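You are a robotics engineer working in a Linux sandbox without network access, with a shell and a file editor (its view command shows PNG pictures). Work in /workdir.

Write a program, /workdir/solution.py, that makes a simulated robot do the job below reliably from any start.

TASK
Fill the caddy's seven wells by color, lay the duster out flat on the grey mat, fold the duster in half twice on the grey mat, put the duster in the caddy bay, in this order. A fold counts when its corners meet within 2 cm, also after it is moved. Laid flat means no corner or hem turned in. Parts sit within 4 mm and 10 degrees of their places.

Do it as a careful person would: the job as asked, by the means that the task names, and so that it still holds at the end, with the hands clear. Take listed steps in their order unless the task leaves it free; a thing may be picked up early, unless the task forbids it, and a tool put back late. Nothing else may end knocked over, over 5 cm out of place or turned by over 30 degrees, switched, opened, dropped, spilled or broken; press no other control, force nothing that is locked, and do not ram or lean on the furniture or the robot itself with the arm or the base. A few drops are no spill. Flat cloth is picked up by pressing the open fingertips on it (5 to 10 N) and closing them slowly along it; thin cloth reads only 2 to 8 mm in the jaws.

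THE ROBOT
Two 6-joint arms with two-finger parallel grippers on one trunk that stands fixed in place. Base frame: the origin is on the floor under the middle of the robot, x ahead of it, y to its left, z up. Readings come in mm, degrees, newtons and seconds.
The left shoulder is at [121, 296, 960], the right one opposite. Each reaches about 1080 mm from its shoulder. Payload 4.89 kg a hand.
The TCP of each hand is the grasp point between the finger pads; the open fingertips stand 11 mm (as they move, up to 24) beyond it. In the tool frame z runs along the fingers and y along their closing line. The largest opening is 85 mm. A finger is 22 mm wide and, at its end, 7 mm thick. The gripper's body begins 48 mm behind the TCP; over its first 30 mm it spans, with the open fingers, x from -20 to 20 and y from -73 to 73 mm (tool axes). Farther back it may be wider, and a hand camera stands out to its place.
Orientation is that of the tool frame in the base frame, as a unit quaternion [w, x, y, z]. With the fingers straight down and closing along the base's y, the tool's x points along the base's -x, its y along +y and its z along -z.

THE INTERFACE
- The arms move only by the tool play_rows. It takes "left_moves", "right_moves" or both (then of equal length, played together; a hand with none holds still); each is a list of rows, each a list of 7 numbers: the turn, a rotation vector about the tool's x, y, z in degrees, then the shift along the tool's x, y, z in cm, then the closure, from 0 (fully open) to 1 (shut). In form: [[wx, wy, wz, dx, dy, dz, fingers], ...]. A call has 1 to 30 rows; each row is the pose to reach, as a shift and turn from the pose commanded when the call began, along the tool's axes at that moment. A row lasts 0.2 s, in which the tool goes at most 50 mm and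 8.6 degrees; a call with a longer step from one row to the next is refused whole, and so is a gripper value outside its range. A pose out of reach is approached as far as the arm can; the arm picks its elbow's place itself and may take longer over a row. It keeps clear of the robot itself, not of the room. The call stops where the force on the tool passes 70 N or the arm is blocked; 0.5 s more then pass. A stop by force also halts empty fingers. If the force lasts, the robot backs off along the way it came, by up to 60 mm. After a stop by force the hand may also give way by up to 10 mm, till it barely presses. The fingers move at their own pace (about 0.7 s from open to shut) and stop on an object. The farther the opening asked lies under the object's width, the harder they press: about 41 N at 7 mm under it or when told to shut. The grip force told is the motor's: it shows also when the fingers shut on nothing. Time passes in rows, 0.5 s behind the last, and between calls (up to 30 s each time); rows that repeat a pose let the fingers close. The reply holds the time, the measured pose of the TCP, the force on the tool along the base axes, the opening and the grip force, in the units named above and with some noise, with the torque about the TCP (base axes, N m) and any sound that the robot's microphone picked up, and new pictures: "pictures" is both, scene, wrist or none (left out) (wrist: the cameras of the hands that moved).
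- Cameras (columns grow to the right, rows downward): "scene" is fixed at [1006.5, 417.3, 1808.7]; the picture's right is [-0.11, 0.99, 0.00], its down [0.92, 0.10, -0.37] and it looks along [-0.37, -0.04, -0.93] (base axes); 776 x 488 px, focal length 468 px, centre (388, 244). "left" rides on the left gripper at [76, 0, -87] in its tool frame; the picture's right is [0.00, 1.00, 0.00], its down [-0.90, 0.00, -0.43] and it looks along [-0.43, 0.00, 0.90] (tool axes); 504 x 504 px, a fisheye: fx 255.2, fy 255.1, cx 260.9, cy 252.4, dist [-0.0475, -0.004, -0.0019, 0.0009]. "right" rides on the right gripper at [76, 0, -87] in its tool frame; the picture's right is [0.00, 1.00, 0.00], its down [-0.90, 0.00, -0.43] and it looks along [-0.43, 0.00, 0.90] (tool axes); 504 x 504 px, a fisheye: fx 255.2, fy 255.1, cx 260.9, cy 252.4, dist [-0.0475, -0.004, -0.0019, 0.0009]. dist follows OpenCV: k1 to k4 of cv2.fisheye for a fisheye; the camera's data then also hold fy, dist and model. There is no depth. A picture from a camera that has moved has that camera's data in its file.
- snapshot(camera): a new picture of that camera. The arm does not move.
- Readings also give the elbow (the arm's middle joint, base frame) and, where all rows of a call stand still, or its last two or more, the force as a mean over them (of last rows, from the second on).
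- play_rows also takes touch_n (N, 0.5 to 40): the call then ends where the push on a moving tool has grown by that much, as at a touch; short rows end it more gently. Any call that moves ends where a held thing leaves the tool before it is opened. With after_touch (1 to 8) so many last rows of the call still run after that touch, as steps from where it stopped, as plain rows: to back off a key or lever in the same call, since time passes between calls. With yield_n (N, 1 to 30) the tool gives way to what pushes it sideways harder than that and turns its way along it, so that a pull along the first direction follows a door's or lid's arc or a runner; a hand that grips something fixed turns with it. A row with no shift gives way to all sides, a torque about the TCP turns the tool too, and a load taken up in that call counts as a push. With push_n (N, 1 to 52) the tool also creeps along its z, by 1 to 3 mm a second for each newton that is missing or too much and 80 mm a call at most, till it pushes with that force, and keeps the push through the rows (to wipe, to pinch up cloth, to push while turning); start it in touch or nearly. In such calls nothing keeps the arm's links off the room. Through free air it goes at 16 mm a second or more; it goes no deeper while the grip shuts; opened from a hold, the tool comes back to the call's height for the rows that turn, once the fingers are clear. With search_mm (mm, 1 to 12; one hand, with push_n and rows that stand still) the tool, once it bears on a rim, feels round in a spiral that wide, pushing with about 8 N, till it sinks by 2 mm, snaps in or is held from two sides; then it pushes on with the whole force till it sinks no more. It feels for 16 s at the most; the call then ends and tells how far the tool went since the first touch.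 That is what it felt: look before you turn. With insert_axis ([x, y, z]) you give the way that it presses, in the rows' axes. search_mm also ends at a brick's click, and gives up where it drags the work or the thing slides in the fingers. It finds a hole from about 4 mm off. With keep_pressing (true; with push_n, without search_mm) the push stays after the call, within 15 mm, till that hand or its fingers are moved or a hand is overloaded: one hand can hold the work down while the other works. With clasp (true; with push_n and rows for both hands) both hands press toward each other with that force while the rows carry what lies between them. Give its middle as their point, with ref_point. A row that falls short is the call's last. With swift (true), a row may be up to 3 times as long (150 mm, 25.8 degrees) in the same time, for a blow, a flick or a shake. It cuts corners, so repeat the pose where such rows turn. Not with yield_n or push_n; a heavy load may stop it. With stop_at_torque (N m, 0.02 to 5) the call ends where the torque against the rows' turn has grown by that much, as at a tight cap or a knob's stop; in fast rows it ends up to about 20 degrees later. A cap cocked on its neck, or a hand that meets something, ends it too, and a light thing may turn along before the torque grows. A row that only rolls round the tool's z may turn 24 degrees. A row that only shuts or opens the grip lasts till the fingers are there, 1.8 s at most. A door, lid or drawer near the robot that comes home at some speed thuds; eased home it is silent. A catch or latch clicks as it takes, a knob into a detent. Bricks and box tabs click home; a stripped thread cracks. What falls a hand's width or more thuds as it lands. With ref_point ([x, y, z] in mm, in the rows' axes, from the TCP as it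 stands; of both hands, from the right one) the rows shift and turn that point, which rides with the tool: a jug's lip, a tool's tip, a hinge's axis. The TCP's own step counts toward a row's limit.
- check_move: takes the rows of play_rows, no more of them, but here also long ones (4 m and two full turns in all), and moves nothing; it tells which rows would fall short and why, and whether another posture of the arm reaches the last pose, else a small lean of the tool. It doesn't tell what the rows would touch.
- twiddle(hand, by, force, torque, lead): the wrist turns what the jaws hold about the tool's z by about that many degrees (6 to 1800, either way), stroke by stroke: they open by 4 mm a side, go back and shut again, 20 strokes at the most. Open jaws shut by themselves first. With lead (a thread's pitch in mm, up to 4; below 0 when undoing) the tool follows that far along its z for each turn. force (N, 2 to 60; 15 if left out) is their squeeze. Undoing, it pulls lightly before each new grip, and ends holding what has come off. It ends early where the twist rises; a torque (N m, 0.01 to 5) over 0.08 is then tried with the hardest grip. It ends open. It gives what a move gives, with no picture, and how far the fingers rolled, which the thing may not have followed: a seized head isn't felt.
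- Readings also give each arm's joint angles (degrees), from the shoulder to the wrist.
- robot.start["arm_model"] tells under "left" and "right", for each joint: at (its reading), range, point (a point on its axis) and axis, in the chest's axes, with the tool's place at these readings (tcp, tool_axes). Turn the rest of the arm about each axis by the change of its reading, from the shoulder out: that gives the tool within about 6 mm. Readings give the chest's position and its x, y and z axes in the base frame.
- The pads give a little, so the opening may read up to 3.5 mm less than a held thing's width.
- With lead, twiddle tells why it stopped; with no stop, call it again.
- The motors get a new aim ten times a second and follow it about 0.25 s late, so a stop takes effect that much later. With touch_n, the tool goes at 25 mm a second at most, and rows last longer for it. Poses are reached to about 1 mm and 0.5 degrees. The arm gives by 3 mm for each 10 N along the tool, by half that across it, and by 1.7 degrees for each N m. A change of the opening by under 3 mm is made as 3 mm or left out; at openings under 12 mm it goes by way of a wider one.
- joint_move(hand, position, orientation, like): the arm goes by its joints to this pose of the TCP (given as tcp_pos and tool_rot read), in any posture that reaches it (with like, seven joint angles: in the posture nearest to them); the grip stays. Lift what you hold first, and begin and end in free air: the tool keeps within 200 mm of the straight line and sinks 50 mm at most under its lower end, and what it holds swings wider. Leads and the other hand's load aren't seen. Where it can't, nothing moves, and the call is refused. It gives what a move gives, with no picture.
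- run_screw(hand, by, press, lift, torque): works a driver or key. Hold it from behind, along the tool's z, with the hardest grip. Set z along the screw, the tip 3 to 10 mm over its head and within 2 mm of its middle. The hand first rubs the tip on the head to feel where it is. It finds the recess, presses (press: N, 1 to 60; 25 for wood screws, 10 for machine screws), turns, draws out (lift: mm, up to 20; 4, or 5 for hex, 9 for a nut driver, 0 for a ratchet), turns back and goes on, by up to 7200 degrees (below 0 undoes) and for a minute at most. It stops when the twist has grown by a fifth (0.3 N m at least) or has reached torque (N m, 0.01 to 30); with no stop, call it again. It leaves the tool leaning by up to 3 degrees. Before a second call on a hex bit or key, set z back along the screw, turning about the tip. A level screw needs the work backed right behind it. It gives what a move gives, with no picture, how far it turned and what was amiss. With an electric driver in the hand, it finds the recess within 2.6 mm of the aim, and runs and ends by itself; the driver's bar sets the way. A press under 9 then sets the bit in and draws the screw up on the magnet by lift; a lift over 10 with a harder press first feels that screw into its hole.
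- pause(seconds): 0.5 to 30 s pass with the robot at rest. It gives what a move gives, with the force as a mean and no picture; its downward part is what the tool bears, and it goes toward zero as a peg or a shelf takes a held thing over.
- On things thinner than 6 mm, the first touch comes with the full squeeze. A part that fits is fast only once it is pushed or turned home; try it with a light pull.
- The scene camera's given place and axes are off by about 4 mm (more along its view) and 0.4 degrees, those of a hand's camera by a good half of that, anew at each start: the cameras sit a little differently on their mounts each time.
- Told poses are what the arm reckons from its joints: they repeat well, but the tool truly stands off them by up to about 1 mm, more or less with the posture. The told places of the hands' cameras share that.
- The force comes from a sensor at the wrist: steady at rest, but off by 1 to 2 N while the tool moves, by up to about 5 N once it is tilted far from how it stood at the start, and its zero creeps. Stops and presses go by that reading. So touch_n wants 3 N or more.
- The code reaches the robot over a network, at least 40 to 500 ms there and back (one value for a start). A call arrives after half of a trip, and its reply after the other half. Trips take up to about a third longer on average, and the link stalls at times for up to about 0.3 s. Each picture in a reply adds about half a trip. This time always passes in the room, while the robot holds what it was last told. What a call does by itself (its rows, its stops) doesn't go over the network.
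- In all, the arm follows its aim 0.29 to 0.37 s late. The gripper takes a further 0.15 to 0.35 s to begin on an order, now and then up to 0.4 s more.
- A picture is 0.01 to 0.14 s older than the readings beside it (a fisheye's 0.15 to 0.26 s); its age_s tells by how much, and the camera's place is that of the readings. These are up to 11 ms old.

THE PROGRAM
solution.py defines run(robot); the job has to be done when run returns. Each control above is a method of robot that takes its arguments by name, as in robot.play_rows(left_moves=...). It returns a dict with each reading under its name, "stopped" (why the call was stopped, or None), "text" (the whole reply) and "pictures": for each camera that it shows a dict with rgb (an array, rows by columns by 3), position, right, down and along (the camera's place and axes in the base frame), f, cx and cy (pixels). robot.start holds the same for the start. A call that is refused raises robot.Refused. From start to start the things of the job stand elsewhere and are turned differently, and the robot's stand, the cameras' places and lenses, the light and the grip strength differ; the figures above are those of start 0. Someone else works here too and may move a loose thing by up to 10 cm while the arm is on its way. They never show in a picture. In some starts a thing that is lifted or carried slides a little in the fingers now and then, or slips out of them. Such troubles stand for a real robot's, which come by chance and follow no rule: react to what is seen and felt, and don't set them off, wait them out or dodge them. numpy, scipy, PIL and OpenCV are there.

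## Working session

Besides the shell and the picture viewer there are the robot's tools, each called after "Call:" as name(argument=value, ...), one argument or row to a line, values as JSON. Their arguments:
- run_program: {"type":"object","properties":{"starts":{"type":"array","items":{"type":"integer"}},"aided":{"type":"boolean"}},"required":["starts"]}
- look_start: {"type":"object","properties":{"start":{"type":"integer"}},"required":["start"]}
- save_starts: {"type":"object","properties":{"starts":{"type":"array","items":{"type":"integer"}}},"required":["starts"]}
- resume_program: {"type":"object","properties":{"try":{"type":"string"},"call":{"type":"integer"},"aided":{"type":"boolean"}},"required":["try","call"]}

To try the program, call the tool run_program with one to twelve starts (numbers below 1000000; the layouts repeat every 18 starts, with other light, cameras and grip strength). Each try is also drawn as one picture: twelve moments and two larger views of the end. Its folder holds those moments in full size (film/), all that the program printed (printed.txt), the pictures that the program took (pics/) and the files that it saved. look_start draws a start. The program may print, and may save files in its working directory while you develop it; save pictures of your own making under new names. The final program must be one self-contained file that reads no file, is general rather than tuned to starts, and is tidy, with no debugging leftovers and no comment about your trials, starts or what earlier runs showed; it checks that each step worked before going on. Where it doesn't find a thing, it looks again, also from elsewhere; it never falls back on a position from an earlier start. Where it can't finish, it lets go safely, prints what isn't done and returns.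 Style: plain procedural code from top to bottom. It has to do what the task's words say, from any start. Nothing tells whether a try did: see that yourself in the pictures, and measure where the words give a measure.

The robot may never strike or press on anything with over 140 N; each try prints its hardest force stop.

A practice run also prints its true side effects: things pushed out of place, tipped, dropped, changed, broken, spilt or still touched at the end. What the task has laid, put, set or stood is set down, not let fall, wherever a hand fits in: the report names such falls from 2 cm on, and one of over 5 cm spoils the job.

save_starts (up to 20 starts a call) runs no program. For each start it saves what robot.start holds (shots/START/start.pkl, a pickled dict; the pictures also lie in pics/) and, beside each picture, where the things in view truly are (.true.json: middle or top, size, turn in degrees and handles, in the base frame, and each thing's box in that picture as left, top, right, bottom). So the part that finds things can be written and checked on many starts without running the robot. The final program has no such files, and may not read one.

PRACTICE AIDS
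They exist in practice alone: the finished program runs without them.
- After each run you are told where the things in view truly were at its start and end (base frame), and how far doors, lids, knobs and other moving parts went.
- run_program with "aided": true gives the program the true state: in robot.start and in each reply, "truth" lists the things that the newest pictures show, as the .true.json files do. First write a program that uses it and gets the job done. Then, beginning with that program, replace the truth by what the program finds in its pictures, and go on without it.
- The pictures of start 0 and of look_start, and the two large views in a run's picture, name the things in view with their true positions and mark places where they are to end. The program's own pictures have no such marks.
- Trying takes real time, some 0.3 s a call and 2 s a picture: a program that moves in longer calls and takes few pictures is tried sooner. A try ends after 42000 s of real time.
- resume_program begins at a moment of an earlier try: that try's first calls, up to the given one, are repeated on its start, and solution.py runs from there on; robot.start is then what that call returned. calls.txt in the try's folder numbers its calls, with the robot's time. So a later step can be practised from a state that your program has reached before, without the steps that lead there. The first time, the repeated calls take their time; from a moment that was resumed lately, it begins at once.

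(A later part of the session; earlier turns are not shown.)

Call:
run_program(
  starts=[234,235,236,237,238,239,240,241,242,243,244,245],
  aided=true,
)

```text
start 234: the program ran to its end; ended at 706 s after 249 calls; force stops 0; side effects: none; picture: runs/160_start234/film.png
truly, at the start (base frame, mm): paint pot middle [902.0, 544.0, 746.0], turned -174.0 degrees; paint pot middle [1018.0, 430.0, 746.0], turned 88.0 degrees; paint pot middle [834.0, 450.0, 746.0], turned -53.0 degrees; wax stick middle [976.0, 555.0, 745.0], turned -111.0 degrees; wax stick middle [899.0, 426.0, 745.0], turned 79.0 degrees; wax stick middle [957.0, 597.0, 745.0], turned 116.0 degrees; wax stick middle [907.0, 341.0, 745.0], turned 9.0 degrees; duster middle [750.0, 270.0, 736.0], its own corners [[678.0, 295.0, 721.0], [650.0, 208.0, 721.0], [849.0, 327.0, 722.0], [785.0, 398.0, 722.0]], 35% lying open; grey mat top [582.0, 547.0, 722.0], turned -45.0 degrees; caddy bay top [862.0, 108.0, 726.0], turned -45.0 degrees; work shorts middle [310.0, 776.0, 746.0], its own corners (two of the hem, then the upper outer ends) [[384.0, 811.0, 721.0], [265.0, 680.0, 721.0], [314.0, 787.0, 741.0], [342.0, 773.0, 748.0]], the middle of its top edge [389.0, 798.0, 744.0], 21% lying open
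truly, at the end (base frame, mm): paint pot middle [902.0, 544.0, 746.0], turned -174.0 degrees; paint pot middle [1018.0, 430.0, 746.0], turned 88.0 degrees; paint pot middle [834.0, 450.0, 746.0], turned -53.0 degrees; wax stick middle [976.0, 555.0, 745.0], turned -111.0 degrees; wax stick middle [899.0, 426.0, 745.0], turned 79.0 degrees; wax stick middle [957.0, 597.0, 745.0], turned 116.0 degrees; wax stick middle [907.0, 341.0, 745.0], turned 9.0 degrees; duster middle [566.0, 519.0, 724.0], its own corners [[600.0, 318.0, 726.0], [416.0, 477.0, 745.0], [533.0, 713.0, 743.0], [765.0, 559.0, 723.0]], 88% lying open; grey mat top [582.0, 547.0, 722.0], turned -45.0 degrees; caddy bay top [862.0, 108.0, 726.0], turned -45.0 degrees; folded work shorts middle [71.0, 1007.0, 744.0], turned -44.0 degrees; folded work shorts middle [63.0, 1006.0, 728.0], turned -46.0 degrees; work shorts middle [310.0, 776.0, 746.0], its own corners (two of the hem, then the upper outer ends) [[384.0, 811.0, 721.0], [265.0, 680.0, 721.0], [314.0, 787.0, 741.0], [342.0, 773.0, 748.0]], the middle of its top edge [389.0, 798.0, 744.0], 21% lying open
Not done: laying the duster flat, folding it twice and putting it in the bay (the duster does not lie flat)

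start 235: the program ran to its end; ended at 536 s after 217 calls; force stops 0; side effects: none; picture: runs/160_start235/film.png
truly, at the start (base frame, mm): paint pot middle [1038.0, -258.0, 746.0], turned 143.0 degrees; paint pot middle [924.0, -332.0, 746.0], turned -59.0 degrees; paint pot middle [851.0, -309.0, 746.0], turned 107.0 degrees; wax stick middle [900.0, -214.0, 745.0], turned -147.0 degrees; wax stick middle [949.0, -224.0, 745.0], turned -159.0 degrees; wax stick middle [1002.0, -322.0, 745.0], turned 23.0 degrees; wax stick middle [954.0, -394.0, 745.0], turned -109.0 degrees; duster middle [661.0, -273.0, 737.0], its own corners [[633.0, -238.0, 721.0], [553.0, -273.0, 721.0], [793.0, -291.0, 721.0], [759.0, -189.0, 722.0]], 32% lying open; grey mat top [798.0, 25.0, 722.0], turned -90.0 degrees; caddy bay top [686.0, -483.0, 726.0], turned -90.0 degrees; touch-up caddy middle [748.0, -483.0, 738.0], turned -90.0 degrees
truly, at the end (base frame, mm): paint pot middle [1038.0, -258.0, 746.0], turned 143.0 degrees; paint pot middle [924.0, -332.0, 746.0], turned -59.0 degrees; paint pot middle [851.0, -309.0, 746.0], turned 107.0 degrees; wax stick middle [900.0, -214.0, 745.0], turned -147.0 degrees; wax stick middle [949.0, -224.0, 745.0], turned -159.0 degrees; wax stick middle [1002.0, -322.0, 745.0], turned 23.0 degrees; wax stick middle [954.0, -394.0, 745.0], turned -109.0 degrees; duster middle [689.0, -481.0, 729.0], its own corners [[761.0, -412.0, 738.0], [759.0, -416.0, 727.0], [754.0, -413.0, 728.0], [762.0, -413.0, 733.0]], 27% lying open; grey mat top [798.0, 25.0, 722.0], turned -90.0 degrees; caddy bay top [686.0, -483.0, 726.0], turned -90.0 degrees; touch-up caddy middle [748.0, -483.0, 738.0], turned -90.0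 degrees

start 236: the program ran to its end; ended at 1516 s after 752 calls; force stops 0; side effects: none; picture: runs/160_start236/film.png
truly, at the start (base frame, mm): paint pot middle [976.0, 505.0, 746.0], turned -54.0 degrees; paint pot middle [882.0, 413.0, 746.0], turned -129.0 degrees; paint pot middle [1037.0, 422.0, 746.0], turned 6.0 degrees; wax stick middle [801.0, 396.0, 745.0], turned -110.0 degrees; wax stick middle [822.0, 462.0, 745.0], turned 156.0 degrees; wax stick middle [890.0, 506.0, 745.0], turned -163.0 degrees; wax stick middle [864.0, 334.0, 745.0], turned 61.0 degrees; duster middle [702.0, 249.0, 734.0], its own corners [[645.0, 282.0, 721.0], [618.0, 176.0, 721.0], [809.0, 311.0, 722.0], [704.0, 382.0, 722.0]], 36% lying open; grey mat top [582.0, 547.0, 722.0], turned -45.0 degrees; caddy bay top [862.0, 108.0, 726.0], turned -45.0 degrees; work shorts middle [310.0, 776.0, 746.0], its own corners (two of the hem, then the upper outer ends) [[384.0, 811.0, 721.0], [265.0, 680.0, 721.0], [314.0, 787.0, 741.0], [342.0, 773.0, 748.0]], the middle of its top edge [389.0, 798.0, 744.0], 21% lying open
truly, at the end (base frame, mm): paint pot middle [976.0, 505.0, 746.0], turned -54.0 degrees; paint pot middle [1000.0, 246.0, 752.0], turned -148.0 degrees; paint pot middle [1037.0, 422.0, 746.0], turned 6.0 degrees; wax stick middle [902.0, 253.0, 751.0], turned 170.0 degrees; wax stick middle [936.0, 218.0, 751.0], turned 139.0 degrees; wax stick middle [456.0, 536.0, 747.0], turned -180.0 degrees; wax stick middle [1007.0, 147.0, 751.0], turned 44.0 degrees; duster middle [702.0, 249.0, 734.0], its own corners [[645.0, 282.0, 721.0], [618.0, 176.0, 721.0], [809.0, 311.0, 722.0], [704.0, 382.0, 722.0]], 36% lying open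; grey mat top [582.0, 547.0, 722.0], turned -45.0 degrees; caddy bay top [862.0, 108.0, 726.0], turned -45.0 degrees; folded work shorts middle [71.0, 1007.0, 744.0], turned -44.0 degrees; folded work shorts middle [63.0, 1006.0, 728.0], turned -46.0 degrees; work shorts middle [310.0, 776.0, 746.0], its own corners (two of the hem, then the upper outer ends) [[384.0, 811.0, 721.0], [265.0, 680.0, 721.0], [314.0, 787.0, 741.0], [342.0, 773.0, 748.0]], the middle of its top edge [389.0, 798.0, 744.0], 21% lying open
Not done: filling the caddy's wells; laying the duster flat, folding it twice and putting it in the bay (3 of the wells are not filled)

start 237: the program ran to its end; ended at 579 s after 236 calls; force stops 0; side effects: none; picture: runs/160_start237/film.png
truly, at the start (base frame, mm): paint pot middle [931.0, -249.0, 746.0], turned -151.0 degrees; paint pot middle [926.0, -325.0, 746.0], turned 73.0 degrees; paint pot middle [1018.0, -252.0, 746.0], turned 13.0 degrees; wax stick middle [869.0, -263.0, 745.0], turned -116.0 degrees; wax stick middle [827.0, -264.0, 745.0], turned -18.0 degrees; wax stick middle [1026.0, -364.0, 745.0], turned 45.0 degrees; wax stick middle [830.0, -346.0, 745.0], turned -105.0 degrees; duster middle [654.0, -272.0, 735.0], its own corners [[638.0, -208.0, 721.0], [557.0, -256.0, 721.0], [773.0, -309.0, 721.0], [727.0, -180.0, 722.0]], 32% lying open; grey mat top [798.0, 25.0, 722.0], turned -90.0 degrees; caddy bay top [686.0, -483.0, 726.0], turned -90.0 degrees; work shorts middle [768.0, 380.0, 746.0], its own corners (two of the hem, then the upper outer ends) [[845.0, 352.0, 721.0], [668.0, 344.0, 721.0], [779.0, 384.0, 741.0], [789.0, 355.0, 748.0]], the middle of its top edge [840.0, 339.0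, 744.0], 21% lying open
truly, at the end (base frame, mm): paint pot middle [931.0, -249.0, 746.0], turned -151.0 degrees; paint pot middle [926.0, -325.0, 746.0], turned 73.0 degrees; paint pot middle [1018.0, -252.0, 746.0], turned 13.0 degrees; wax stick middle [869.0, -263.0, 745.0], turned -116.0 degrees; wax stick middle [827.0, -264.0, 745.0], turned -18.0 degrees; wax stick middle [1026.0, -364.0, 745.0], turned 45.0 degrees; wax stick middle [830.0, -346.0, 745.0], turned -105.0 degrees; duster middle [691.0, -480.0, 729.0], its own corners [[764.0, -418.0, 727.0], [760.0, -411.0, 734.0], [761.0, -408.0, 734.0], [762.0, -416.0, 727.0]], 25% lying open; grey mat top [798.0, 25.0, 722.0], turned -90.0 degrees; caddy bay top [686.0, -483.0, 726.0], turned -90.0 degrees; touch-up caddy middle [748.0, -483.0, 738.0], turned -90.0 degrees

start 238: the program ran to its end; ended at 519 s after 299 calls; force stops 0; side effects: none; picture: runs/160_start238/film.png
truly, at the start (base frame, mm): paint pot middle [943.0, 476.0, 746.0], turned 171.0 degrees; paint pot middle [767.0, 414.0, 746.0], turned -110.0 degrees; paint pot middle [876.0, 512.0, 746.0], turned -42.0 degrees; wax stick middle [897.0, 418.0, 745.0], turned -79.0 degrees; wax stick middle [1024.0, 444.0, 745.0], turned -57.0 degrees; wax stick middle [818.0, 451.0, 745.0], turned 143.0 degrees; wax stick middle [993.0, 343.0, 745.0], turned 149.0 degrees; duster middle [702.0, 254.0, 734.0], its own corners [[618.0, 275.0, 721.0], [609.0, 188.0, 721.0], [796.0, 315.0, 721.0], [699.0, 380.0, 728.0]], 37% lying open; grey mat top [582.0, 547.0, 722.0], turned -45.0 degrees; caddy bay top [862.0, 108.0, 726.0], turned -45.0 degrees; work shorts middle [310.0, 776.0, 746.0], its own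 corners (two of the hem, then the upper outer ends) [[384.0, 811.0, 721.0], [265.0, 680.0, 721.0], [314.0, 787.0, 741.0], [342.0, 773.0, 748.0]], the middle of its top edge [389.0, 798.0, 744.0], 21% lying open
truly, at the end (base frame, mm): paint pot middle [951.0, 295.0, 752.0], turned 163.0 degrees; paint pot middle [1000.0, 246.0, 752.0], turned -117.0 degrees; paint pot middle [1048.0, 198.0, 752.0], turned -60.0 degrees; wax stick middle [902.0, 253.0, 751.0], turned -7.0 degrees; wax stick middle [937.0, 219.0, 751.0], turned -74.0 degrees; wax stick middle [972.0, 184.0, 751.0], turned 70.0 degrees; wax stick middle [1008.0, 148.0, 751.0], turned 137.0 degrees; duster middle [702.0, 254.0, 734.0], its own corners [[618.0, 275.0, 721.0], [609.0, 188.0, 721.0], [796.0, 315.0, 721.0], [699.0, 380.0, 728.0]], 37% lying open; grey mat top [582.0, 547.0, 722.0], turned -45.0 degrees; caddy bay top [862.0, 109.0, 726.0], turned -45.0 degrees; folded work shorts middle [71.0, 1007.0, 744.0], turned -44.0 degrees; folded work shorts middle [63.0, 1006.0, 728.0], turned -46.0 degrees; work shorts middle [310.0, 776.0, 746.0], its own corners (two of the hem, then the upper outer ends) [[384.0, 811.0, 721.0], [265.0, 680.0, 721.0], [314.0, 787.0, 741.0], [342.0, 773.0, 748.0]], the middle of its top edge [389.0, 798.0, 744.0], 21% lying open

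start 239: the program ran to its end; ended at 665 s after 254 calls; force stops 0; side effects: none; picture: runs/160_start239/film.png
truly, at the start (base frame, mm): paint pot middle [936.0, 420.0, 746.0], turned 73.0 degrees; paint pot middle [863.0, 345.0, 746.0], turned -86.0 degrees; paint pot middle [847.0, 467.0, 746.0], turned -79.0 degrees; wax stick middle [1041.0, 483.0, 745.0], turned 9.0 degrees; wax stick middle [928.0, 497.0, 745.0], turned 20.0 degrees; wax stick middle [898.0, 585.0, 745.0], turned -138.0 degrees; wax stick middle [793.0, 375.0, 745.0], turned -44.0 degrees; duster middle [707.0, 240.0, 736.0], its own corners [[630.0, 251.0, 721.0], [630.0, 160.0, 721.0], [795.0, 314.0, 721.0], [693.0, 366.0, 722.0]], 36% lying open; grey mat top [582.0, 547.0, 722.0], turned -45.0 degrees; caddy bay top [862.0, 108.0, 726.0], turned -45.0 degrees; work shorts middle [310.0, 776.0, 746.0], its own corners (two of the hem, then the upper outer ends) [[384.0, 811.0, 721.0], [265.0, 680.0, 721.0], [314.0, 787.0, 741.0], [342.0, 773.0, 748.0]], the middle of its top edge [389.0, 798.0, 744.0], 21% lying open
truly, at the end (base frame, mm): paint pot middle [936.0, 420.0, 746.0], turned 73.0 degrees; paint pot middle [863.0, 345.0, 746.0], turned -86.0 degrees; paint pot middle [847.0, 467.0, 746.0], turned -79.0 degrees; wax stick middle [1041.0, 483.0, 745.0], turned 9.0 degrees; wax stick middle [928.0, 497.0, 745.0], turned 20.0 degrees; wax stick middle [898.0, 585.0, 745.0], turned -138.0 degrees; wax stick middle [793.0, 375.0, 745.0], turned -44.0 degrees; duster middle [553.0, 519.0, 723.0], its own corners [[574.0, 311.0, 723.0], [376.0, 502.0, 723.0], [525.0, 726.0, 729.0], [758.0, 544.0, 723.0]], 98% lying open; grey mat top [582.0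, 547.0, 722.0], turned -45.0 degrees; caddy bay top [862.0, 108.0, 726.0], turned -45.0 degrees; folded work shorts middle [71.0, 1007.0, 744.0], turned -44.0 degrees; folded work shorts middle [63.0, 1006.0, 728.0], turned -46.0 degrees; work shorts middle [310.0, 776.0, 746.0], its own corners (two of the hem, then the upper outer ends) [[384.0, 811.0, 721.0], [265.0, 680.0, 721.0], [314.0, 787.0, 741.0], [342.0, 773.0, 748.0]], the middle of its top edge [389.0, 798.0, 744.0], 21% lying open
Not done: laying the duster flat, folding it twice and putting it in the bay (the duster does not lie flat)

start 240: the program ran to its end; ended at 321 s after 133 calls; force stops 0; side effects: none; picture: runs/160_start240/film.png
truly, at the start (base frame, mm): paint pot middle [918.0, -287.0, 746.0], turned 0.0 degrees; paint pot middle [859.0, -245.0, 746.0], turned -91.0 degrees; paint pot middle [976.0, -399.0, 746.0], turned 124.0 degrees; wax stick middle [851.0, -353.0, 745.0], turned -121.0 degrees; wax stick middle [915.0, -385.0, 745.0], turned 36.0 degrees; wax stick middle [990.0, -343.0, 745.0], turned 77.0 degrees; wax stick middle [832.0, -303.0, 745.0], turned -73.0 degrees; duster middle [671.0, -317.0, 735.0], its own corners [[634.0, -251.0, 721.0], [564.0, -301.0, 721.0], [776.0, -351.0, 721.0], [789.0, -227.0, 722.0]], 37% lying open; grey mat top [798.0, -25.0, 722.0], turned -90.0 degrees; caddy bay top [686.0, -533.0, 726.0], turned -90.0 degrees; touch-up caddy middle [748.0, -533.0, 738.0], turned -90.0 degrees; work shorts middle [768.0, 330.0, 746.0], its own corners (two of the hem, then the upper outer ends) [[845.0, 302.0, 721.0], [668.0, 294.0, 721.0], [779.0, 334.0, 741.0], [789.0, 305.0, 748.0]], the middle of its top edge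 [840.0, 289.0, 744.0], 21% lying open
truly, at the end (base frame, mm): paint pot middle [918.0, -287.0, 746.0], turned 0.0 degrees; paint pot middle [859.0, -245.0, 746.0], turned -91.0 degrees; paint pot middle [976.0, -399.0, 746.0], turned 124.0 degrees; wax stick middle [851.0, -353.0, 745.0], turned -121.0 degrees; wax stick middle [915.0, -385.0, 745.0], turned 36.0 degrees; wax stick middle [990.0, -343.0, 745.0], turned 77.0 degrees; wax stick middle [832.0, -303.0, 745.0], turned -73.0 degrees; duster middle [687.0, -530.0, 729.0], its own corners [[765.0, -469.0, 727.0], [759.0, -467.0, 728.0], [758.0, -459.0, 728.0], [755.0, -461.0, 730.0]], 26% lying open; grey mat top [798.0, -25.0, 722.0], turned -90.0 degrees; caddy bay top [686.0, -533.0, 726.0], turned -90.0 degrees; touch-up caddy middle [748.0, -533.0, 738.0], turned -90.0 degrees

start 241: the program ran to its end; ended at 568 s after 312 calls; force stops 0; side effects: none; picture: runs/160_start241/film.png
truly, at the start (base frame, mm): paint pot middle [1065.0, -389.0, 746.0], turned -119.0 degrees; paint pot middle [873.0, -339.0, 746.0], turned -111.0 degrees; paint pot middle [923.0, -250.0, 746.0], turned -110.0 degrees; wax stick middle [970.0, -359.0, 745.0], turned -23.0 degrees; wax stick middle [861.0, -268.0, 745.0], turned -41.0 degrees; wax stick middle [998.0, -273.0, 745.0], turned -60.0 degrees; wax stick middle [943.0, -404.0, 745.0], turned -59.0 degrees; duster middle [674.0, -317.0, 735.0], its own corners [[637.0, -254.0, 721.0], [563.0, -313.0, 721.0], [805.0, -355.0, 721.0], [771.0, -225.0, 726.0]], 34% lying open; grey mat top [798.0, -25.0, 722.0], turned -90.0 degrees; caddy bay top [686.0, -533.0, 726.0], turned -90.0 degrees; work shorts middle [768.0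, 330.0, 746.0], its own corners (two of the hem, then the upper outer ends) [[845.0, 302.0, 721.0], [668.0, 294.0, 721.0], [779.0, 334.0, 741.0], [789.0, 305.0, 748.0]], the middle of its top edge [840.0, 289.0, 744.0], 21% lying open
truly, at the end (base frame, mm): paint pot middle [881.0, -465.0, 752.0], turned -143.0 degrees; paint pot middle [881.0, -533.0, 752.0], turned -124.0 degrees; paint pot middle [881.0, -601.0, 752.0], turned -134.0 degrees; wax stick middle [817.0, -458.0, 751.0], turned 112.0 degrees; wax stick middle [816.0, -507.0, 751.0], turned -59.0 degrees; wax stick middle [817.0, -558.0, 751.0], turned -158.0 degrees; wax stick middle [817.0, -608.0, 751.0], turned -71.0 degrees; duster middle [674.0, -317.0, 735.0], its own corners [[637.0, -254.0, 721.0], [563.0, -313.0, 721.0], [805.0, -355.0, 721.0], [771.0, -225.0, 726.0]], 34% lying open; grey mat top [798.0, -25.0, 722.0], turned -90.0 degrees; caddy bay top [686.0, -533.0, 726.0], turned -90.0 degrees

start 242: the program ran to its end; ended at 706 s after 269 calls; force stops 0; side effects: none; picture: runs/160_start242/film.png
truly, at the start (base frame, mm): paint pot middle [954.0, 484.0, 746.0], turned 107.0 degrees; paint pot middle [877.0, 432.0, 746.0], turned 144.0 degrees; paint pot middle [829.0, 476.0, 746.0], turned -65.0 degrees; wax stick middle [841.0, 364.0, 745.0], turned 125.0 degrees; wax stick middle [800.0, 432.0, 745.0], turned -42.0 degrees; wax stick middle [1023.0, 472.0, 745.0], turned 164.0 degrees; wax stick middle [812.0, 393.0, 745.0], turned -44.0 degrees; duster middle [708.0, 234.0, 736.0], its own corners [[627.0, 238.0, 721.0], [631.0, 159.0, 721.0], [794.0, 302.0, 721.0], [736.0, 354.0, 722.0]], 32% lying open; grey mat top [582.0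, 547.0, 722.0], turned -45.0 degrees; caddy bay top [862.0, 108.0, 726.0], turned -45.0 degrees; work shorts middle [310.0, 776.0, 746.0], its own corners (two of the hem, then the upper outer ends) [[384.0, 811.0, 721.0], [265.0, 680.0, 721.0], [314.0, 787.0, 741.0], [342.0, 773.0, 748.0]], the middle of its top edge [389.0, 798.0, 744.0], 21% lying open
truly, at the end (base frame, mm): paint pot middle [954.0, 484.0, 746.0], turned 107.0 degrees; paint pot middle [877.0, 432.0, 746.0], turned 144.0 degrees; paint pot middle [829.0, 476.0, 746.0], turned -65.0 degrees; wax stick middle [841.0, 364.0, 745.0], turned 125.0 degrees; wax stick middle [800.0, 432.0, 745.0], turned -42.0 degrees; wax stick middle [1023.0, 472.0, 745.0], turned 164.0 degrees; wax stick middle [812.0, 393.0, 745.0], turned -44.0 degrees; duster middle [555.0, 520.0, 723.0], its own corners [[584.0, 313.0, 723.0], [382.0, 500.0, 723.0], [523.0, 724.0, 723.0], [757.0, 554.0, 723.0]], 98% lying open; grey mat top [582.0, 547.0, 722.0], turned -45.0 degrees; caddy bay top [862.0, 108.0, 726.0], turned -45.0 degrees; folded work shorts middle [71.0, 1007.0, 744.0], turned -44.0 degrees; folded work shorts middle [63.0, 1006.0, 728.0], turned -46.0 degrees; work shorts middle [310.0, 776.0, 746.0], its own corners (two of the hem, then the upper outer ends) [[384.0, 811.0, 721.0], [265.0, 680.0, 721.0], [314.0, 787.0, 741.0], [342.0, 773.0, 748.0]], the middle of its top edge [389.0, 798.0, 744.0], 21% lying open
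Not done: laying the duster flat, folding it twice and putting it in the bay (the duster does not lie flat)

start 243: the program ran to its end; ended at 1911 s after 855 calls; force stops 0; side effects: none; picture: runs/160_start243/film.png
truly, at the start (base frame, mm): paint pot middle [837.0, -380.0, 746.0], turned 84.0 degrees; paint pot middle [1025.0, -562.0, 746.0], turned 155.0 degrees; paint pot middle [904.0, -407.0, 746.0], turned 91.0 degrees; wax stick middle [984.0, -450.0, 745.0], turned -4.0 degrees; wax stick middle [886.0, -360.0, 745.0], turned -100.0 degrees; wax stick middle [1026.0, -389.0, 745.0], turned -118.0 degrees; wax stick middle [878.0, -458.0, 745.0], turned -95.0 degrees; duster middle [693.0, -421.0, 735.0], its own corners [[646.0, -349.0, 721.0], [598.0, -427.0, 720.0], [822.0, -448.0, 721.0], [801.0, -345.0, 722.0]], 34% lying open; grey mat top [798.0, -125.0, 722.0], turned -90.0 degrees; caddy bay top [686.0, -633.0, 726.0], turned -90.0 degrees; work shorts middle [768.0, 230.0, 746.0], its own corners (two of the hem, then the upper outer ends) [[845.0, 202.0, 721.0], [668.0, 194.0, 721.0], [779.0, 234.0, 741.0], [789.0, 205.0, 748.0]], the middle of its top edge [840.0, 189.0, 744.0], 21% lying open
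truly, at the end (base frame, mm): paint pot middle [883.0, -483.0, 752.0], turned 67.0 degrees; paint pot middle [1025.0, -562.0, 746.0], turned 155.0 degrees; paint pot middle [908.0, -616.0, 752.0], turned 72.0 degrees; wax stick middle [1027.0, -490.0, 730.0], turned 38.0 degrees; wax stick middle [828.0, -537.0, 751.0], turned -109.0 degrees; wax stick middle [1057.0, -459.0, 730.0], turned -167.0 degrees; wax stick middle [847.0, -635.0, 751.0], turned -121.0 degrees; duster middle [645.0, -411.0, 727.0], its own corners [[522.0, -334.0, 729.0], [568.0, -484.0, 721.0], [761.0, -463.0, 724.0], [775.0, -337.0, 722.0]], 40% lying open; grey mat top [798.0, -125.0, 722.0], turned -90.0 degrees; caddy bay top [706.0, -585.0, 726.0], turned -79.0 degrees
Not done: filling the caddy's wells; laying the duster flat, folding it twice and putting it in the bay (3 of the wells are not filled)

start 244: the program ran to its end; ended at 538 s after 313 calls; force stops 0; side effects: none; picture: runs/160_start244/film.png
truly, at the start (base frame, mm): paint pot middle [1065.0, -381.0, 746.0], turned 90.0 degrees; paint pot middle [1067.0, -164.0, 746.0], turned -118.0 degrees; paint pot middle [944.0, -281.0, 746.0], turned -90.0 degrees; wax stick middle [845.0, -281.0, 745.0], turned -37.0 degrees; wax stick middle [864.0, -209.0, 745.0], turned -16.0 degrees; wax stick middle [821.0, -357.0, 745.0], turned 4.0 degrees; wax stick middle [968.0, -348.0, 745.0], turned -57.0 degrees; duster middle [652.0, -273.0, 734.0], its own corners [[615.0, -212.0, 721.0], [559.0, -262.0, 720.0], [769.0, -301.0, 721.0], [726.0, -175.0, 721.0]], 34% lying open; grey mat top [798.0, 25.0, 722.0], turned -90.0 degrees; caddy bay top [686.0, -483.0, 726.0], turned -90.0 degrees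; touch-up caddy middle [748.0, -483.0, 738.0], turned -90.0 degrees
truly, at the end (base frame, mm): paint pot middle [881.0, -416.0, 752.0], turned 73.0 degrees; paint pot middle [881.0, -483.0, 752.0], turned -91.0 degrees; paint pot middle [880.0, -551.0, 752.0], turned -108.0 degrees; wax stick middle [817.0, -408.0, 751.0], turned -71.0 degrees; wax stick middle [817.0, -458.0, 751.0], turned -28.0 degrees; wax stick middle [817.0, -507.0, 751.0], turned -135.0 degrees; wax stick middle [817.0, -558.0, 751.0], turned -75.0 degrees; duster middle [652.0, -273.0, 734.0], its own corners [[615.0, -212.0, 721.0], [559.0, -262.0, 720.0], [769.0, -301.0, 721.0], [726.0, -175.0, 721.0]], 34% lying open; grey mat top [798.0, 25.0, 722.0], turned -90.0 degrees; caddy bay top [686.0, -483.0, 726.0], turned -90.0 degrees; touch-up caddy middle [748.0, -483.0, 738.0], turned -90.0 degrees

start 245: the program ran to its end; ended at 682 s after 284 calls; force stops 0; side effects: none; picture: runs/160_start245/film.png
truly, at the start (base frame, mm): paint pot middle [878.0, 428.0, 746.0], turned -40.0 degrees; paint pot middle [924.0, 493.0, 746.0], turned 109.0 degrees; paint pot middle [976.0, 416.0, 746.0], turned 28.0 degrees; wax stick middle [830.0, 451.0, 745.0], turned 123.0 degrees; wax stick middle [1029.0, 340.0, 745.0], turned 178.0 degrees; wax stick middle [796.0, 419.0, 745.0], turned 172.0 degrees; wax stick middle [864.0, 327.0, 745.0], turned -44.0 degrees; duster middle [693.0, 249.0, 733.0], its own corners [[626.0, 272.0, 721.0], [609.0, 181.0, 721.0], [793.0, 318.0, 722.0], [709.0, 378.0, 722.0]], 37% lying open; grey mat top [582.0, 547.0, 722.0], turned -45.0 degrees; caddy bay top [862.0, 108.0, 726.0], turned -45.0 degrees; work shorts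 middle [310.0, 776.0, 746.0], its own corners (two of the hem, then the upper outer ends) [[384.0, 811.0, 721.0], [265.0, 680.0, 721.0], [314.0, 787.0, 741.0], [342.0, 773.0, 748.0]], the middle of its top edge [389.0, 798.0, 744.0], 21% lying open
truly, at the end (base frame, mm): paint pot middle [878.0, 428.0, 746.0], turned -40.0 degrees; paint pot middle [924.0, 493.0, 746.0], turned 109.0 degrees; paint pot middle [976.0, 416.0, 746.0], turned 28.0 degrees; wax stick middle [830.0, 451.0, 745.0], turned 123.0 degrees; wax stick middle [1029.0, 340.0, 745.0], turned 178.0 degrees; wax stick middle [796.0, 419.0, 745.0], turned 172.0 degrees; wax stick middle [864.0, 327.0, 745.0], turned -44.0 degrees; duster middle [559.0, 533.0, 723.0], its own corners [[366.0, 490.0, 731.0], [595.0, 343.0, 737.0], [762.0, 574.0, 723.0], [522.0, 729.0, 738.0]], 99% lying open; grey mat top [582.0, 547.0, 722.0], turned -45.0 degrees; caddy bay top [862.0, 108.0, 726.0], turned -45.0 degrees; folded work shorts middle [71.0, 1007.0, 744.0], turned -44.0 degrees; folded work shorts middle [63.0, 1006.0, 728.0], turned -46.0 degrees; work shorts middle [310.0, 776.0, 746.0], its own corners (two of the hem, then the upper outer ends) [[384.0, 811.0, 721.0], [265.0, 680.0, 721.0], [314.0, 787.0, 741.0], [342.0, 773.0, 748.0]], the middle of its top edge [389.0, 798.0, 744.0], 21% lying open
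Not done: laying the duster flat, folding it twice and putting it in the bay (the duster does not lie flat)
```

```bash
cd /workdir/dev; W=700 python3 st.py 160 234 235 237 239 240 242 245; f(){ grep -v "seen-true\|peck\| well \|plan \|true_up\|read_caddy\|labels\|sight_caddy" ../runs/160_start$1/log.txt | sed -e 's/  */ /g' -e 's/inf //g' -e 's/(39, //g;s/(19, //g' | cut -c1-170; }; echo; f 236 | awk '$1>100' | head -48
```

```text
234 D # bench [-1.2 1.1] -0.36 35 d 74 L2.4 99(9) #i9 #i9 100(8) L5.1 98(14) #i14 98(11) L5.8 99(12) #i12 98(11) L6.5 98(18) #i18 98(13) L4.9 TROUBLE
235 H # bench [-0.3 -0.2] 0.34 32 d 78 L2.4 SHORT LOST 48 L8.8 97(21) #i21 99(7) #b6 F 48/p8 #e9.3 # over [12. 22.] 48/p8 L1.1 98(6) #b8 F 51/p11 #e6.1 # over [26. 20.] # faces [2.5, 2.2] 2.8 #e6.0 27/a21 #e5.7 P27/a21 # fold seen 0.5 21.5 s7.6>2.9 B27/a12 # bay [154. 157. 155. 147.] [-78.3 -77.59] [78.7 80.83] #e6.2 #DONE
237 H # bench [ 0.5 -1.3] 0.2 32 d 83 L5.5 82 L3.0 87 L6.8 96(15) #i10 #i15 97(18) L3.5 98(8) #b6 F 51/p14 #e5.7 # over [22. 24.] # faces [2.0, 2.0] 2.8 #e6.8 26/a13 #e5.7 P26/a13 # fold seen -2.0 21.5 s2.9>2.9 B25/a12 # bay [154. 159. 155. 151.] [-80.02 -78.6 ] [80.87 81.4 ] #e5.7 #DONE
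239 D # bench [2.4 0.6] -0.04 36 d 80 L2.7 98(12) #i8 #i12 99(13) L5.5 99(14) #i14 100(11) L4.8 SHORT SHORT 98(15) #i15 97(6) #b13 97 L6.6 SHORT 98(17) #i17 97(15) L3.2 TROUBLE
240 H # bench [ 1.6 -0.1] 0.25 37 d 76 L2.8 99(5) #b2 F 50/p7 #e6.0 # over [20. 27.] # faces [1.9, 1.9] 2.8 #e5.8 27/a15 #e5.9 P27/a15 # fold seen 0.5 21.5 s3.5>3.2 B26/a13 # bay [148. 156. 158. 152.] [-79.23 -80.77] [81.8 78.7] #e6.8 #DONE
242 D # bench [1.3 1.6] -0.32 32 d 67 L6.0n 85 L5.6 98(15) #i15 98(13) L5.1 97(15) #i15 #i10 99(11) L5.3 98(13) #i13 99(11) L5.8 SHORT 99(15) #i15 100(11) L6.1 TROUBLE
245 D # bench [0.2 1.2] -0.24 37 d 59 L4.8 97(15) #i15 98(18) L5.2 97(17) #i17 99(10) L5.4 SHORT 99(14) #i14 99(12) L6.1 SHORT 100(15) #i15 100(11) L7.3 99(15) #i15 99(14) L7.3 TROUBLE

 114 parts [[319, 251, 746], 0), [317, 120, 746], 0), [421, 235, 746], 0), [-72, -89, 747], 0), [240, 113, 745], 0), [257, 192, 745], 0), [359, 51, 745], 0)]
 120 close [-70.96 -88. ] 9.5 1.0
 120 colour 3 [ 0.18 0.84 0.54 1.12]
 122 SHORT ["t of reach, approached as far as the arm can: row 1 (row 1: the arm would meet the robot's body; short by 30.0 mm and 0.0 degrees)"]
 124 LOST 3 [-75.52 -92.86 833.5 ] 35.3
 124 parts [[319, 251, 746], 0), [317, 120, 746], 0), [421, 235, 746], 0), [-72, -89, 747], 0), [240, 113, 745], 0), [257, 192, 745], 0), [359, 51, 745], 0)]
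 134 survey 60 [(3, '|', [-72, -89], -0.79, -0.32)]
 146 close [-70.84 -87.98] 9.4 1.0
 146 colour 3 [ 0.17 0.82 0.52 1.11]
 148 SHORT ["t of reach, approached as far as the arm can: row 1 (row 1: the arm would meet the robot's body; short by 27.0 mm and 0.0 degrees)"]
 150 LOST 3 [-74.53 -92.59 834.1 ] 35.3
 150 parts [[319, 251, 746], 0), [317, 120, 746], 0), [421, 235, 746], 0), [-72, -89, 747], 0), [240, 113, 745], 0), [257, 192, 745], 0), [359, 51, 745], 0)]
 160 survey 60 [(3, '|', [-72, -89], -0.81, -0.28)]
 172 close [-70.94 -87.99] 9.5 1.0
 172 colour 3 [ 0.17 0.82 0.51 1.11]
 174 SHORT ["t of reach, approached as far as the arm can: row 1 (row 1: the arm would meet the robot's body; short by 26.0 mm and 0.0 degrees)"]
 177 LOST 3 [-74.52 -92.02 833.8 ] 34.7
 177 parts [[319, 251, 746], 0), [317, 120, 746], 0), [421, 235, 746], 0), [-72, -89, 747], 0), [240, 113, 745], 0), [257, 192, 745], 0), [359, 51, 745], 0)]
 187 survey 57 [(3, '|', [-72, -89], -0.79, -0.29), (4, '|', [235, 111], -0.26, -0.17)]
 198 close [-71.03 -88.02] 9.5 1.0
 198 colour 3 [ 0.17 0.82 0.52 1.11]
 200 SHORT ["t of reach, approached as far as the arm can: row 1 (row 1: the arm would meet the robot's body; short by 26.0 mm and 0.0 degrees)"]
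 203 LOST 3 [-75.3 -92.37 834.1 ] 34.7
 203 parts [[319, 251, 746], 0), [317, 120, 746], 0), [421, 235, 746], 0), [-72, -89, 747], 0), [240, 113, 745], 0), [257, 192, 745], 0), [359, 51, 745], 0)]
 213 survey 55 [(3, '|', [-72, -89], -0.81, -0.26)]
 224 close [-70.88 -87.94] 9.5 1.0
 224 colour 3 [ 0.17 0.82 0.51 1.1 ]
 250 survey 124 [(0, '|', [318, 250], -0.84, -0.47), (1, '|', [317, 121], -0.76, -0.38), (2, '|', [419, 235], -0.74, -0.12), (4, '|', [239, 113], -0.87, -0.46), (5, '|', 
 262 close [241.38 113.38] 8.8 1.0
 262 colour 4 [ 0.71 0.09 0.45 1.15]
 296 close [360.79 51.71] 8.8 1.0
 296 colour 6 [ 1.11 1.24 0.91 0.26]
 321 close [318.59 121.15] 18.6 0.99
 321 colour 1 [0.49 0.06 0.74 inf]
 335 LOST 1 [312.44 119.95 837. ] 0.0
 335 parts [[319, 251, 746], 0), [344, 127, 746], 0), [421, 235, 746], 0), [443, 20, 751], 0), [492, 18, 751], 0), [592, 17, 751], 0)]
 343 survey 115 [(0, '|', [318, 250], -0.85, -0.38), (1, '|', [343, 128], -0.61, -0.37), (2, '|', [420, 232], -0.74, 0), (5, '|', [257, 190], -0.84, -0.09)]
 355 close [258.96 192.98] 8.9 1.0
 355 colour 5 [ 0.42 0.5 0.06 0.88]
 368 LOST 5 [253.16 190.26 833.3 ] 0.0
 368 parts [[319, 251, 746], 0), [344, 127, 746], 0), [421, 235, 746], 0), [443, 20, 751], 0), [492, 18, 751], 0), [319, 169, 730], 90), [592, 17, 751], 0)]
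 376 survey 109 [(0, '|', [319, 250], -0.86, -0.29), (1, '|', [342, 127], -0.61, -0.36), (2, '|', [417, 232], -0.76, 0), (5, '|', [301, 168], -0.59, -0.07)]
 388 close [345.2 128.53] 18.7 0.94
 388 colour 1 [0.51 0.02 0.73 inf]
 414 close [307.14 175.83] 8.0 0.53
 414 lying 1.0 [320.47 169.51] 145.0
 414 colour 5 [ 0.37 0.51 0.07 0.88]
 414 lying grip [ 2.4 0. 0. 0. 19. ]
```

```bash
cd /workdir/dev; f(){ grep -v "seen-true\|plan \|true_up\|read_caddy\|labels\|colour" ../runs/160_start$1/log.txt | sed -e 's/  */ /g' -e 's/inf //g' -e 's/(39, //g;s/(19, //g' | cut -c1-190; }; f 243 | head -75
```

```text
 0 mat 1.0
 17 sight_caddy 0.91 [512.5 32.5] 0.0
 20 sight_caddy 0.87 [509. 30.28] 0.0
 23 survey 21 [(0, '|', [258, 27], -0.84, -0.34), (1, '|', [437, 214], -0.71, -0.36), (2, '|', [285, 95], -0.83, -0.08), (3, '|', [327, 174], -0.94, -0.59), (4, '|', [238, 77], -0.8, -0.45),
 27 close [259.24 30.57] 19.0 0.99
 37 well [0.98 2. ] 19.39 0.99
 42 peck [0. 0.] 726.4 38.7
 48 close [336.76 72.05] 8.7 1.0
 58 well [0.48 0.86] 9.77 1.0
 63 peck [0. 0.] 726.4 19.2
 70 close [238.71 79.94] 8.8 1.0
 80 well [ 0.25 -0.69] 9.62 0.96
 85 peck [0. 0.] 726.0 19.2
 92 close [285.77 98.36] 18.5 1.0
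 102 well [-0.53 0.43] 19.43 1.0
 108 peck [0. 0.] 726.7 38.7
 116 close [328.43 179.15] 8.7 0.86
 127 LOST 3 [324.68 174.17 835.3 ] 0.0
 127 parts [[444, 75, 752], 0), [440, 220, 746], 0), [580, 75, 752], 0), [368, 221, 730], 90), [487, 11, 751], 0), [267, 220, 745], 0), [587, 12, 751], 0)]
 132 sight_caddy 0.67 [511.42 31.36] 0.0
 136 survey 97 [(1, '|', [435, 212], -0.73, -0.13), (3, '_', [366, 216], -0.53, -0.59), (5, '|', [267, 215], -0.85, -0.65)]
 148 close [267.35 220.4 ] 8.8 1.0
 160 LOST 5 [262.62 216.97 833.2 ] 0.0
 160 parts [[444, 75, 752], 0), [440, 220, 746], 0), [580, 75, 752], 0), [368, 221, 730], 90), [487, 11, 751], 0), [337, 251, 730], 90), [587, 12, 751], 0)]
 164 sight_caddy 0.68 [508.92 31.36] 0.0
 167 survey 96 [(1, '|', [436, 213], -0.69, -0.02), (3, '_', [366, 216], -0.54, -0.53), (5, '|', [337, 6], -0.65, -0.42)]
 178 close [340.97 5.6 ] 6.6 0.53
 178 lying 0.68 [348.12 -9.37] 122.5
 178 lying grip [ 2.4 0. 0. 0. 19. ]
 197 LOST 5 [348.26 -9.9 808.4 ] 32.8
 197 parts [[444, 75, 752], 0), [440, 220, 746], 0), [580, 75, 752], 0), [368, 221, 730], 90), [487, 11, 751], 0), [337, 251, 730], 90), [587, 12, 751], 0)]
 201 sight_caddy 0.67 [511.42 28.86] 0.0
 204 survey 192 [(3, '|', [253, -164], -0.57, -0.51), (5, '|', [303, -178], -0.56, -0.47)]
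 225 close [ 306.04 -176.66] 6.4 0.58
 225 lying 0.82 [ 299.12 -192.37] 5.0
 225 lying grip [ 2.4 0. 0. 0. 19. ]
 241 LOST 5 [ 299.04 -192.37 809.8 ] 32.8
 241 parts [[444, 75, 752], 0), [440, 220, 746], 0), [580, 75, 752], 0), [368, 221, 730], 90), [487, 11, 751], 0), [337, 251, 730], 90), [587, 12, 751], 0)]
 245 sight_caddy 0.64 [508.92 31.36] 0.0
 249 survey 195 [(3, '|', [247, -44], -0.48, -0.42), (5, '|', [301, -178], -0.32, -0.31)]
 262 close [ 297.96 -188.63] 9.0 0.65
 262 lying 0.72 [ 289.12 -168.37] 152.5
 262 lying 0.69 [ 315.12 -196.37] 75.0
 262 lying 0.68 [ 295.12 -194.37] 7.5
 270 LOST 5 [ 293.64 -192.98 834. ] 35.5
 270 parts [[444, 75, 752], 0), [440, 220, 746], 0), [580, 75, 752], 0), [368, 221, 730], 90), [487, 11, 751], 0), [337, 251, 730], 90), [587, 12, 751], 0)]
 274 sight_caddy 0.68 [508.92 31.36] 0.0
 277 survey 205 [(3, '|', [284, -203], -0.65, -0.51), (5, '|', [324, -129], -0.34, -0.29)]
 290 close [ 280.27 -199.27] 9.2 0.53
 290 lying 0.8 [ 302.12 -204.37] 32.5
 290 lying grip [ 2.4 0. 0. 0. 19. ]
 302 LOST 3 [ 302.06 -204.47 808.5 ] 33.3
 302 parts [[444, 75, 752], 0), [440, 220, 746], 0), [580, 75, 752], 0), [368, 221, 730], 90), [487, 11, 751], 0), [337, 251, 730], 90), [587, 12, 751], 0)]
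 305 sight_caddy 0.68 [508.92 31.36] 0.0
 309 survey 186 [(3, '|', [272, -171], -0.54, -0.53), (5, '|', [247, -41], -0.3, -0.25)]
 321 close [ 273.48 -169.07] 8.5 0.32
 321 lying 0.75 [ 277.12 -172.37] 147.5
 321 lying grip [ 2.4 0. 0. 0. 19. ]
 343 LOST 3 [ 276.71 -172.21 808.5 ] 33.6
 343 parts [[444, 75, 752], 0), [440, 220, 746], 0), [580, 75, 752], 0), [368, 221, 730], 90), [487, 11, 751], 0), [337, 251, 730], 90), [587, 12, 751], 0)]
 348 sight_caddy 0.64 [511.42 31.36] 0.0
 351 survey 176 [(3, '|', [320, -215], -0.67, -0.35), (5, '|', [324, -131], -0.33, -0.39)]
 373 close [ 320.61 -223.48] 7.5 0.42
 373 lying 0.8 [ 320.12 -205.37] 87.5
 373 lying grip [ 2.4 180. 0. 0. 19. ]
 387 LOST 3 [ 320.46 -205.84 810.3 ] 33.3
 387 parts [[444, 75, 752], 0), [440, 220, 746], 0), [580, 75, 752], 0), [368, 221, 730], 90), [487, 11, 751], 0), [337, 251, 730], 90), [587, 12, 751], 0)]
 394 sight_caddy 0.64 [508.92 31.36] 0.0
 397 survey 172 [(3, '|', [300, -216], -0.53, -0.45), (5, '|', [316, -137], -0.35, -0.26)]
 409 close [ 296.11 -225.52] 9.3 0.47
 409 lying 0.77 [ 304.12 -218.37] 52.5
 409 lying grip [ 2.4 0. 0. 0. 19. ]
 421 LOST 3 [ 303.88 -217.87 809. ] 33.3
 421 parts [[444, 75, 752], 0), [440, 220, 746], 0), [580, 75, 752], 0), [368, 221, 730], 90), [487, 11, 751], 0), [337, 251, 730], 90), [587, 12, 751], 0)]
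 424 sight_caddy 0.67 [508.92 31.36] 0.0
```

```bash
cd /workdir/dev; f(){ grep -v "seen-true\|plan \|true_up\|read_caddy\|labels\|colour\|parts" ../runs/160_start$1/log.txt | sed -e 's/  */ /g' -e 's/inf //g' | cut -c1-130; }; f 243 | awk '/sight_caddy/{if($NF!="0.0"&&!d){d=1; for(i=n-9;i<n;i++)print L[i]; print}} {L[n++]=$0}'; f 243 | grep survey | awk '{printf "%s ",$1}' | wc -w;  f 243 | grep -c "3[36][0-9], 2[15][0-9]"; for s in 238 241 244; do echo == $s; grep "survey\|LOST\|SHORT" ../runs/160_start$s/log.txt | tail -n +2 | sed -e 's/  */ /g' -e "s/, -[0-9.]*)/)/g;s/, 0)/)/g;s/'//g;s/, /,/g" | cut -c1-150; done
```

```text
1091 lying grip [ 2.4 180. 0. 0. 19. ]
1107 LOST 3 [ 347.32 -178.8 807.4 ] 33.3
1113 sight_caddy 0.66 [508.92 31.36] 0.0
1119 survey 184 []
1131 survey 156 [(3, '|', [384, -61], -0.51, -0.25), (5, '|', [401, -152], -0.37, -0.34)]
1144 close [ 395.47 -156.71] 9.2 0.33
1144 lying 0.76 [ 404.12 -167.37] 90.0
1144 lying grip [ 2.4 0. 0. 0. 19. ]
1163 LOST 5 [ 404.5 -166.91 812.2 ] 32.8
1166 sight_caddy 0.61 [506.42 28.86] -2.0
52
3
== 238
 36 LOST 1 [220.43 35.32 837. ] 0.0
 42 survey 143 [(0,|,[303,204],-0.8),(1,|,[250,47],-0.65),(2,|,[230,184],-0.64),(3,|,[311,132],-0.92),(4,|,[381,238],-0.84),(5,|,[233,100],-0.8),(6,|,
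 86 LOST 5 [228.24 97.18 833.5 ] 0.0
 92 survey 123 [(0,|,[302,205],-0.89),(2,|,[230,183],-0.69),(3,|,[311,132],-0.93),(4,|,[381,238],-0.82),(5,|,[273,45],-0.65),(6,|,[429,148],-0.79)]
 171 SHORT ["ut of reach,approached as far as the arm can: row 1 (row 1: the arm would meet the robots body; short by 0.0 mm and 4.0 degrees)"]
 175 LOST 5 [-74.93 -95.85 834.1 ] 0.0
 183 survey 66 [(0,|,[-55,-61],-0.26),(3,|,[-61,-75],-0.35),(5,|,[-44,-53],-0.66),(6,|,[-74,-64],-0.31)]
 289 survey 127 [(0,|,[302,204],-0.87),(2,|,[231,184],-0.64),(3,|,[310,132],-0.93),(4,|,[381,238],-0.84),(6,|,[429,148],-0.82)]
 337 LOST 3 [309.05 129.72 834.8 ] 0.0
 345 survey 110 [(0,|,[303,204],-0.82),(3,|,[293,122],-0.67),(4,|,[381,238],-0.85),(6,|,[429,148],-0.8)]
== 241
 55 SHORT stopped in row 3 (right hand): the held thing left the tool; the comma []
 55 LOST 1 [321.48 79.08 836.3 ] 27.6
 63 survey 127 [(0,|,[372,272],-0.79),(1,|,[380,72],-0.39),(2,|,[233,132],-0.65),(3,|,[342,176],-0.95),(5,|,[257,204],-0.84),(6,|,[384,151],-0.74)]
 153 LOST 1 [ 67.35 -91.88 836. ] 0.0
 163 survey 140 [(0,|,[222,193],-0.42),(1,|,[72,-71],-0.8),(2,|,[230,126],-0.58),(3,|,[338,173],-0.84),(5,|,[254,198],-0.76),(6,|,[381,147],-0.79)]
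 259 LOST 3 [340.28 175.1 835. ] 0.0
 266 survey 100 [(0,|,[370,272],-0.81),(3,|,[375,221],-0.75),(5,|,[257,204],-0.83)]
 290 LOST 5 [255.05 203.21 833.5 ] 0.0
 296 survey 101 [(0,|,[370,273],-0.78),(3,|,[375,221],-0.76),(5,|,[260,260],-0.68)]
 488 LOST 5 [ 67.15 -95.28 835.1 ] 0.0
 496 survey 117 [(5,|,[79,-84],-0.75)]
 530 survey 16 [(0,|,[371,272],-0.85)]
== 244
 37 LOST 5 [375.96 23.74 834. ] 0.0
 42 survey 132 [(0,|,[401,268],-0.82),(1,|,[184,268],-0.65),(2,|,[301,148],-0.78),(3,|,[301,51],-0.89),(4,|,[230,69],-0.8),(5,|,[375,97],-0.52),(6,|,[
 65 LOST 3 [301.55 47.69 834.5 ] 0.0
 72 survey 125 [(0,|,[401,268],-0.79),(1,|,[185,267],-0.6),(2,|,[303,150],-0.75),(3,|,[333,96],-0.66),(4,|,[231,69],-0.79),(5,_,[380,85],-0.52),(6,|,[
 264 LOST 1 [183.59 268.81 835.5 ] 0.0
 271 survey 92 [(1,|,[219,280],-0.36),(5,_,[380,86],-0.51)]
 444 LOST 5 [ 69.34 -91.27 835.1 ] 0.0
 451 survey 68 [(5,_,[64,-104],-0.51)]
```

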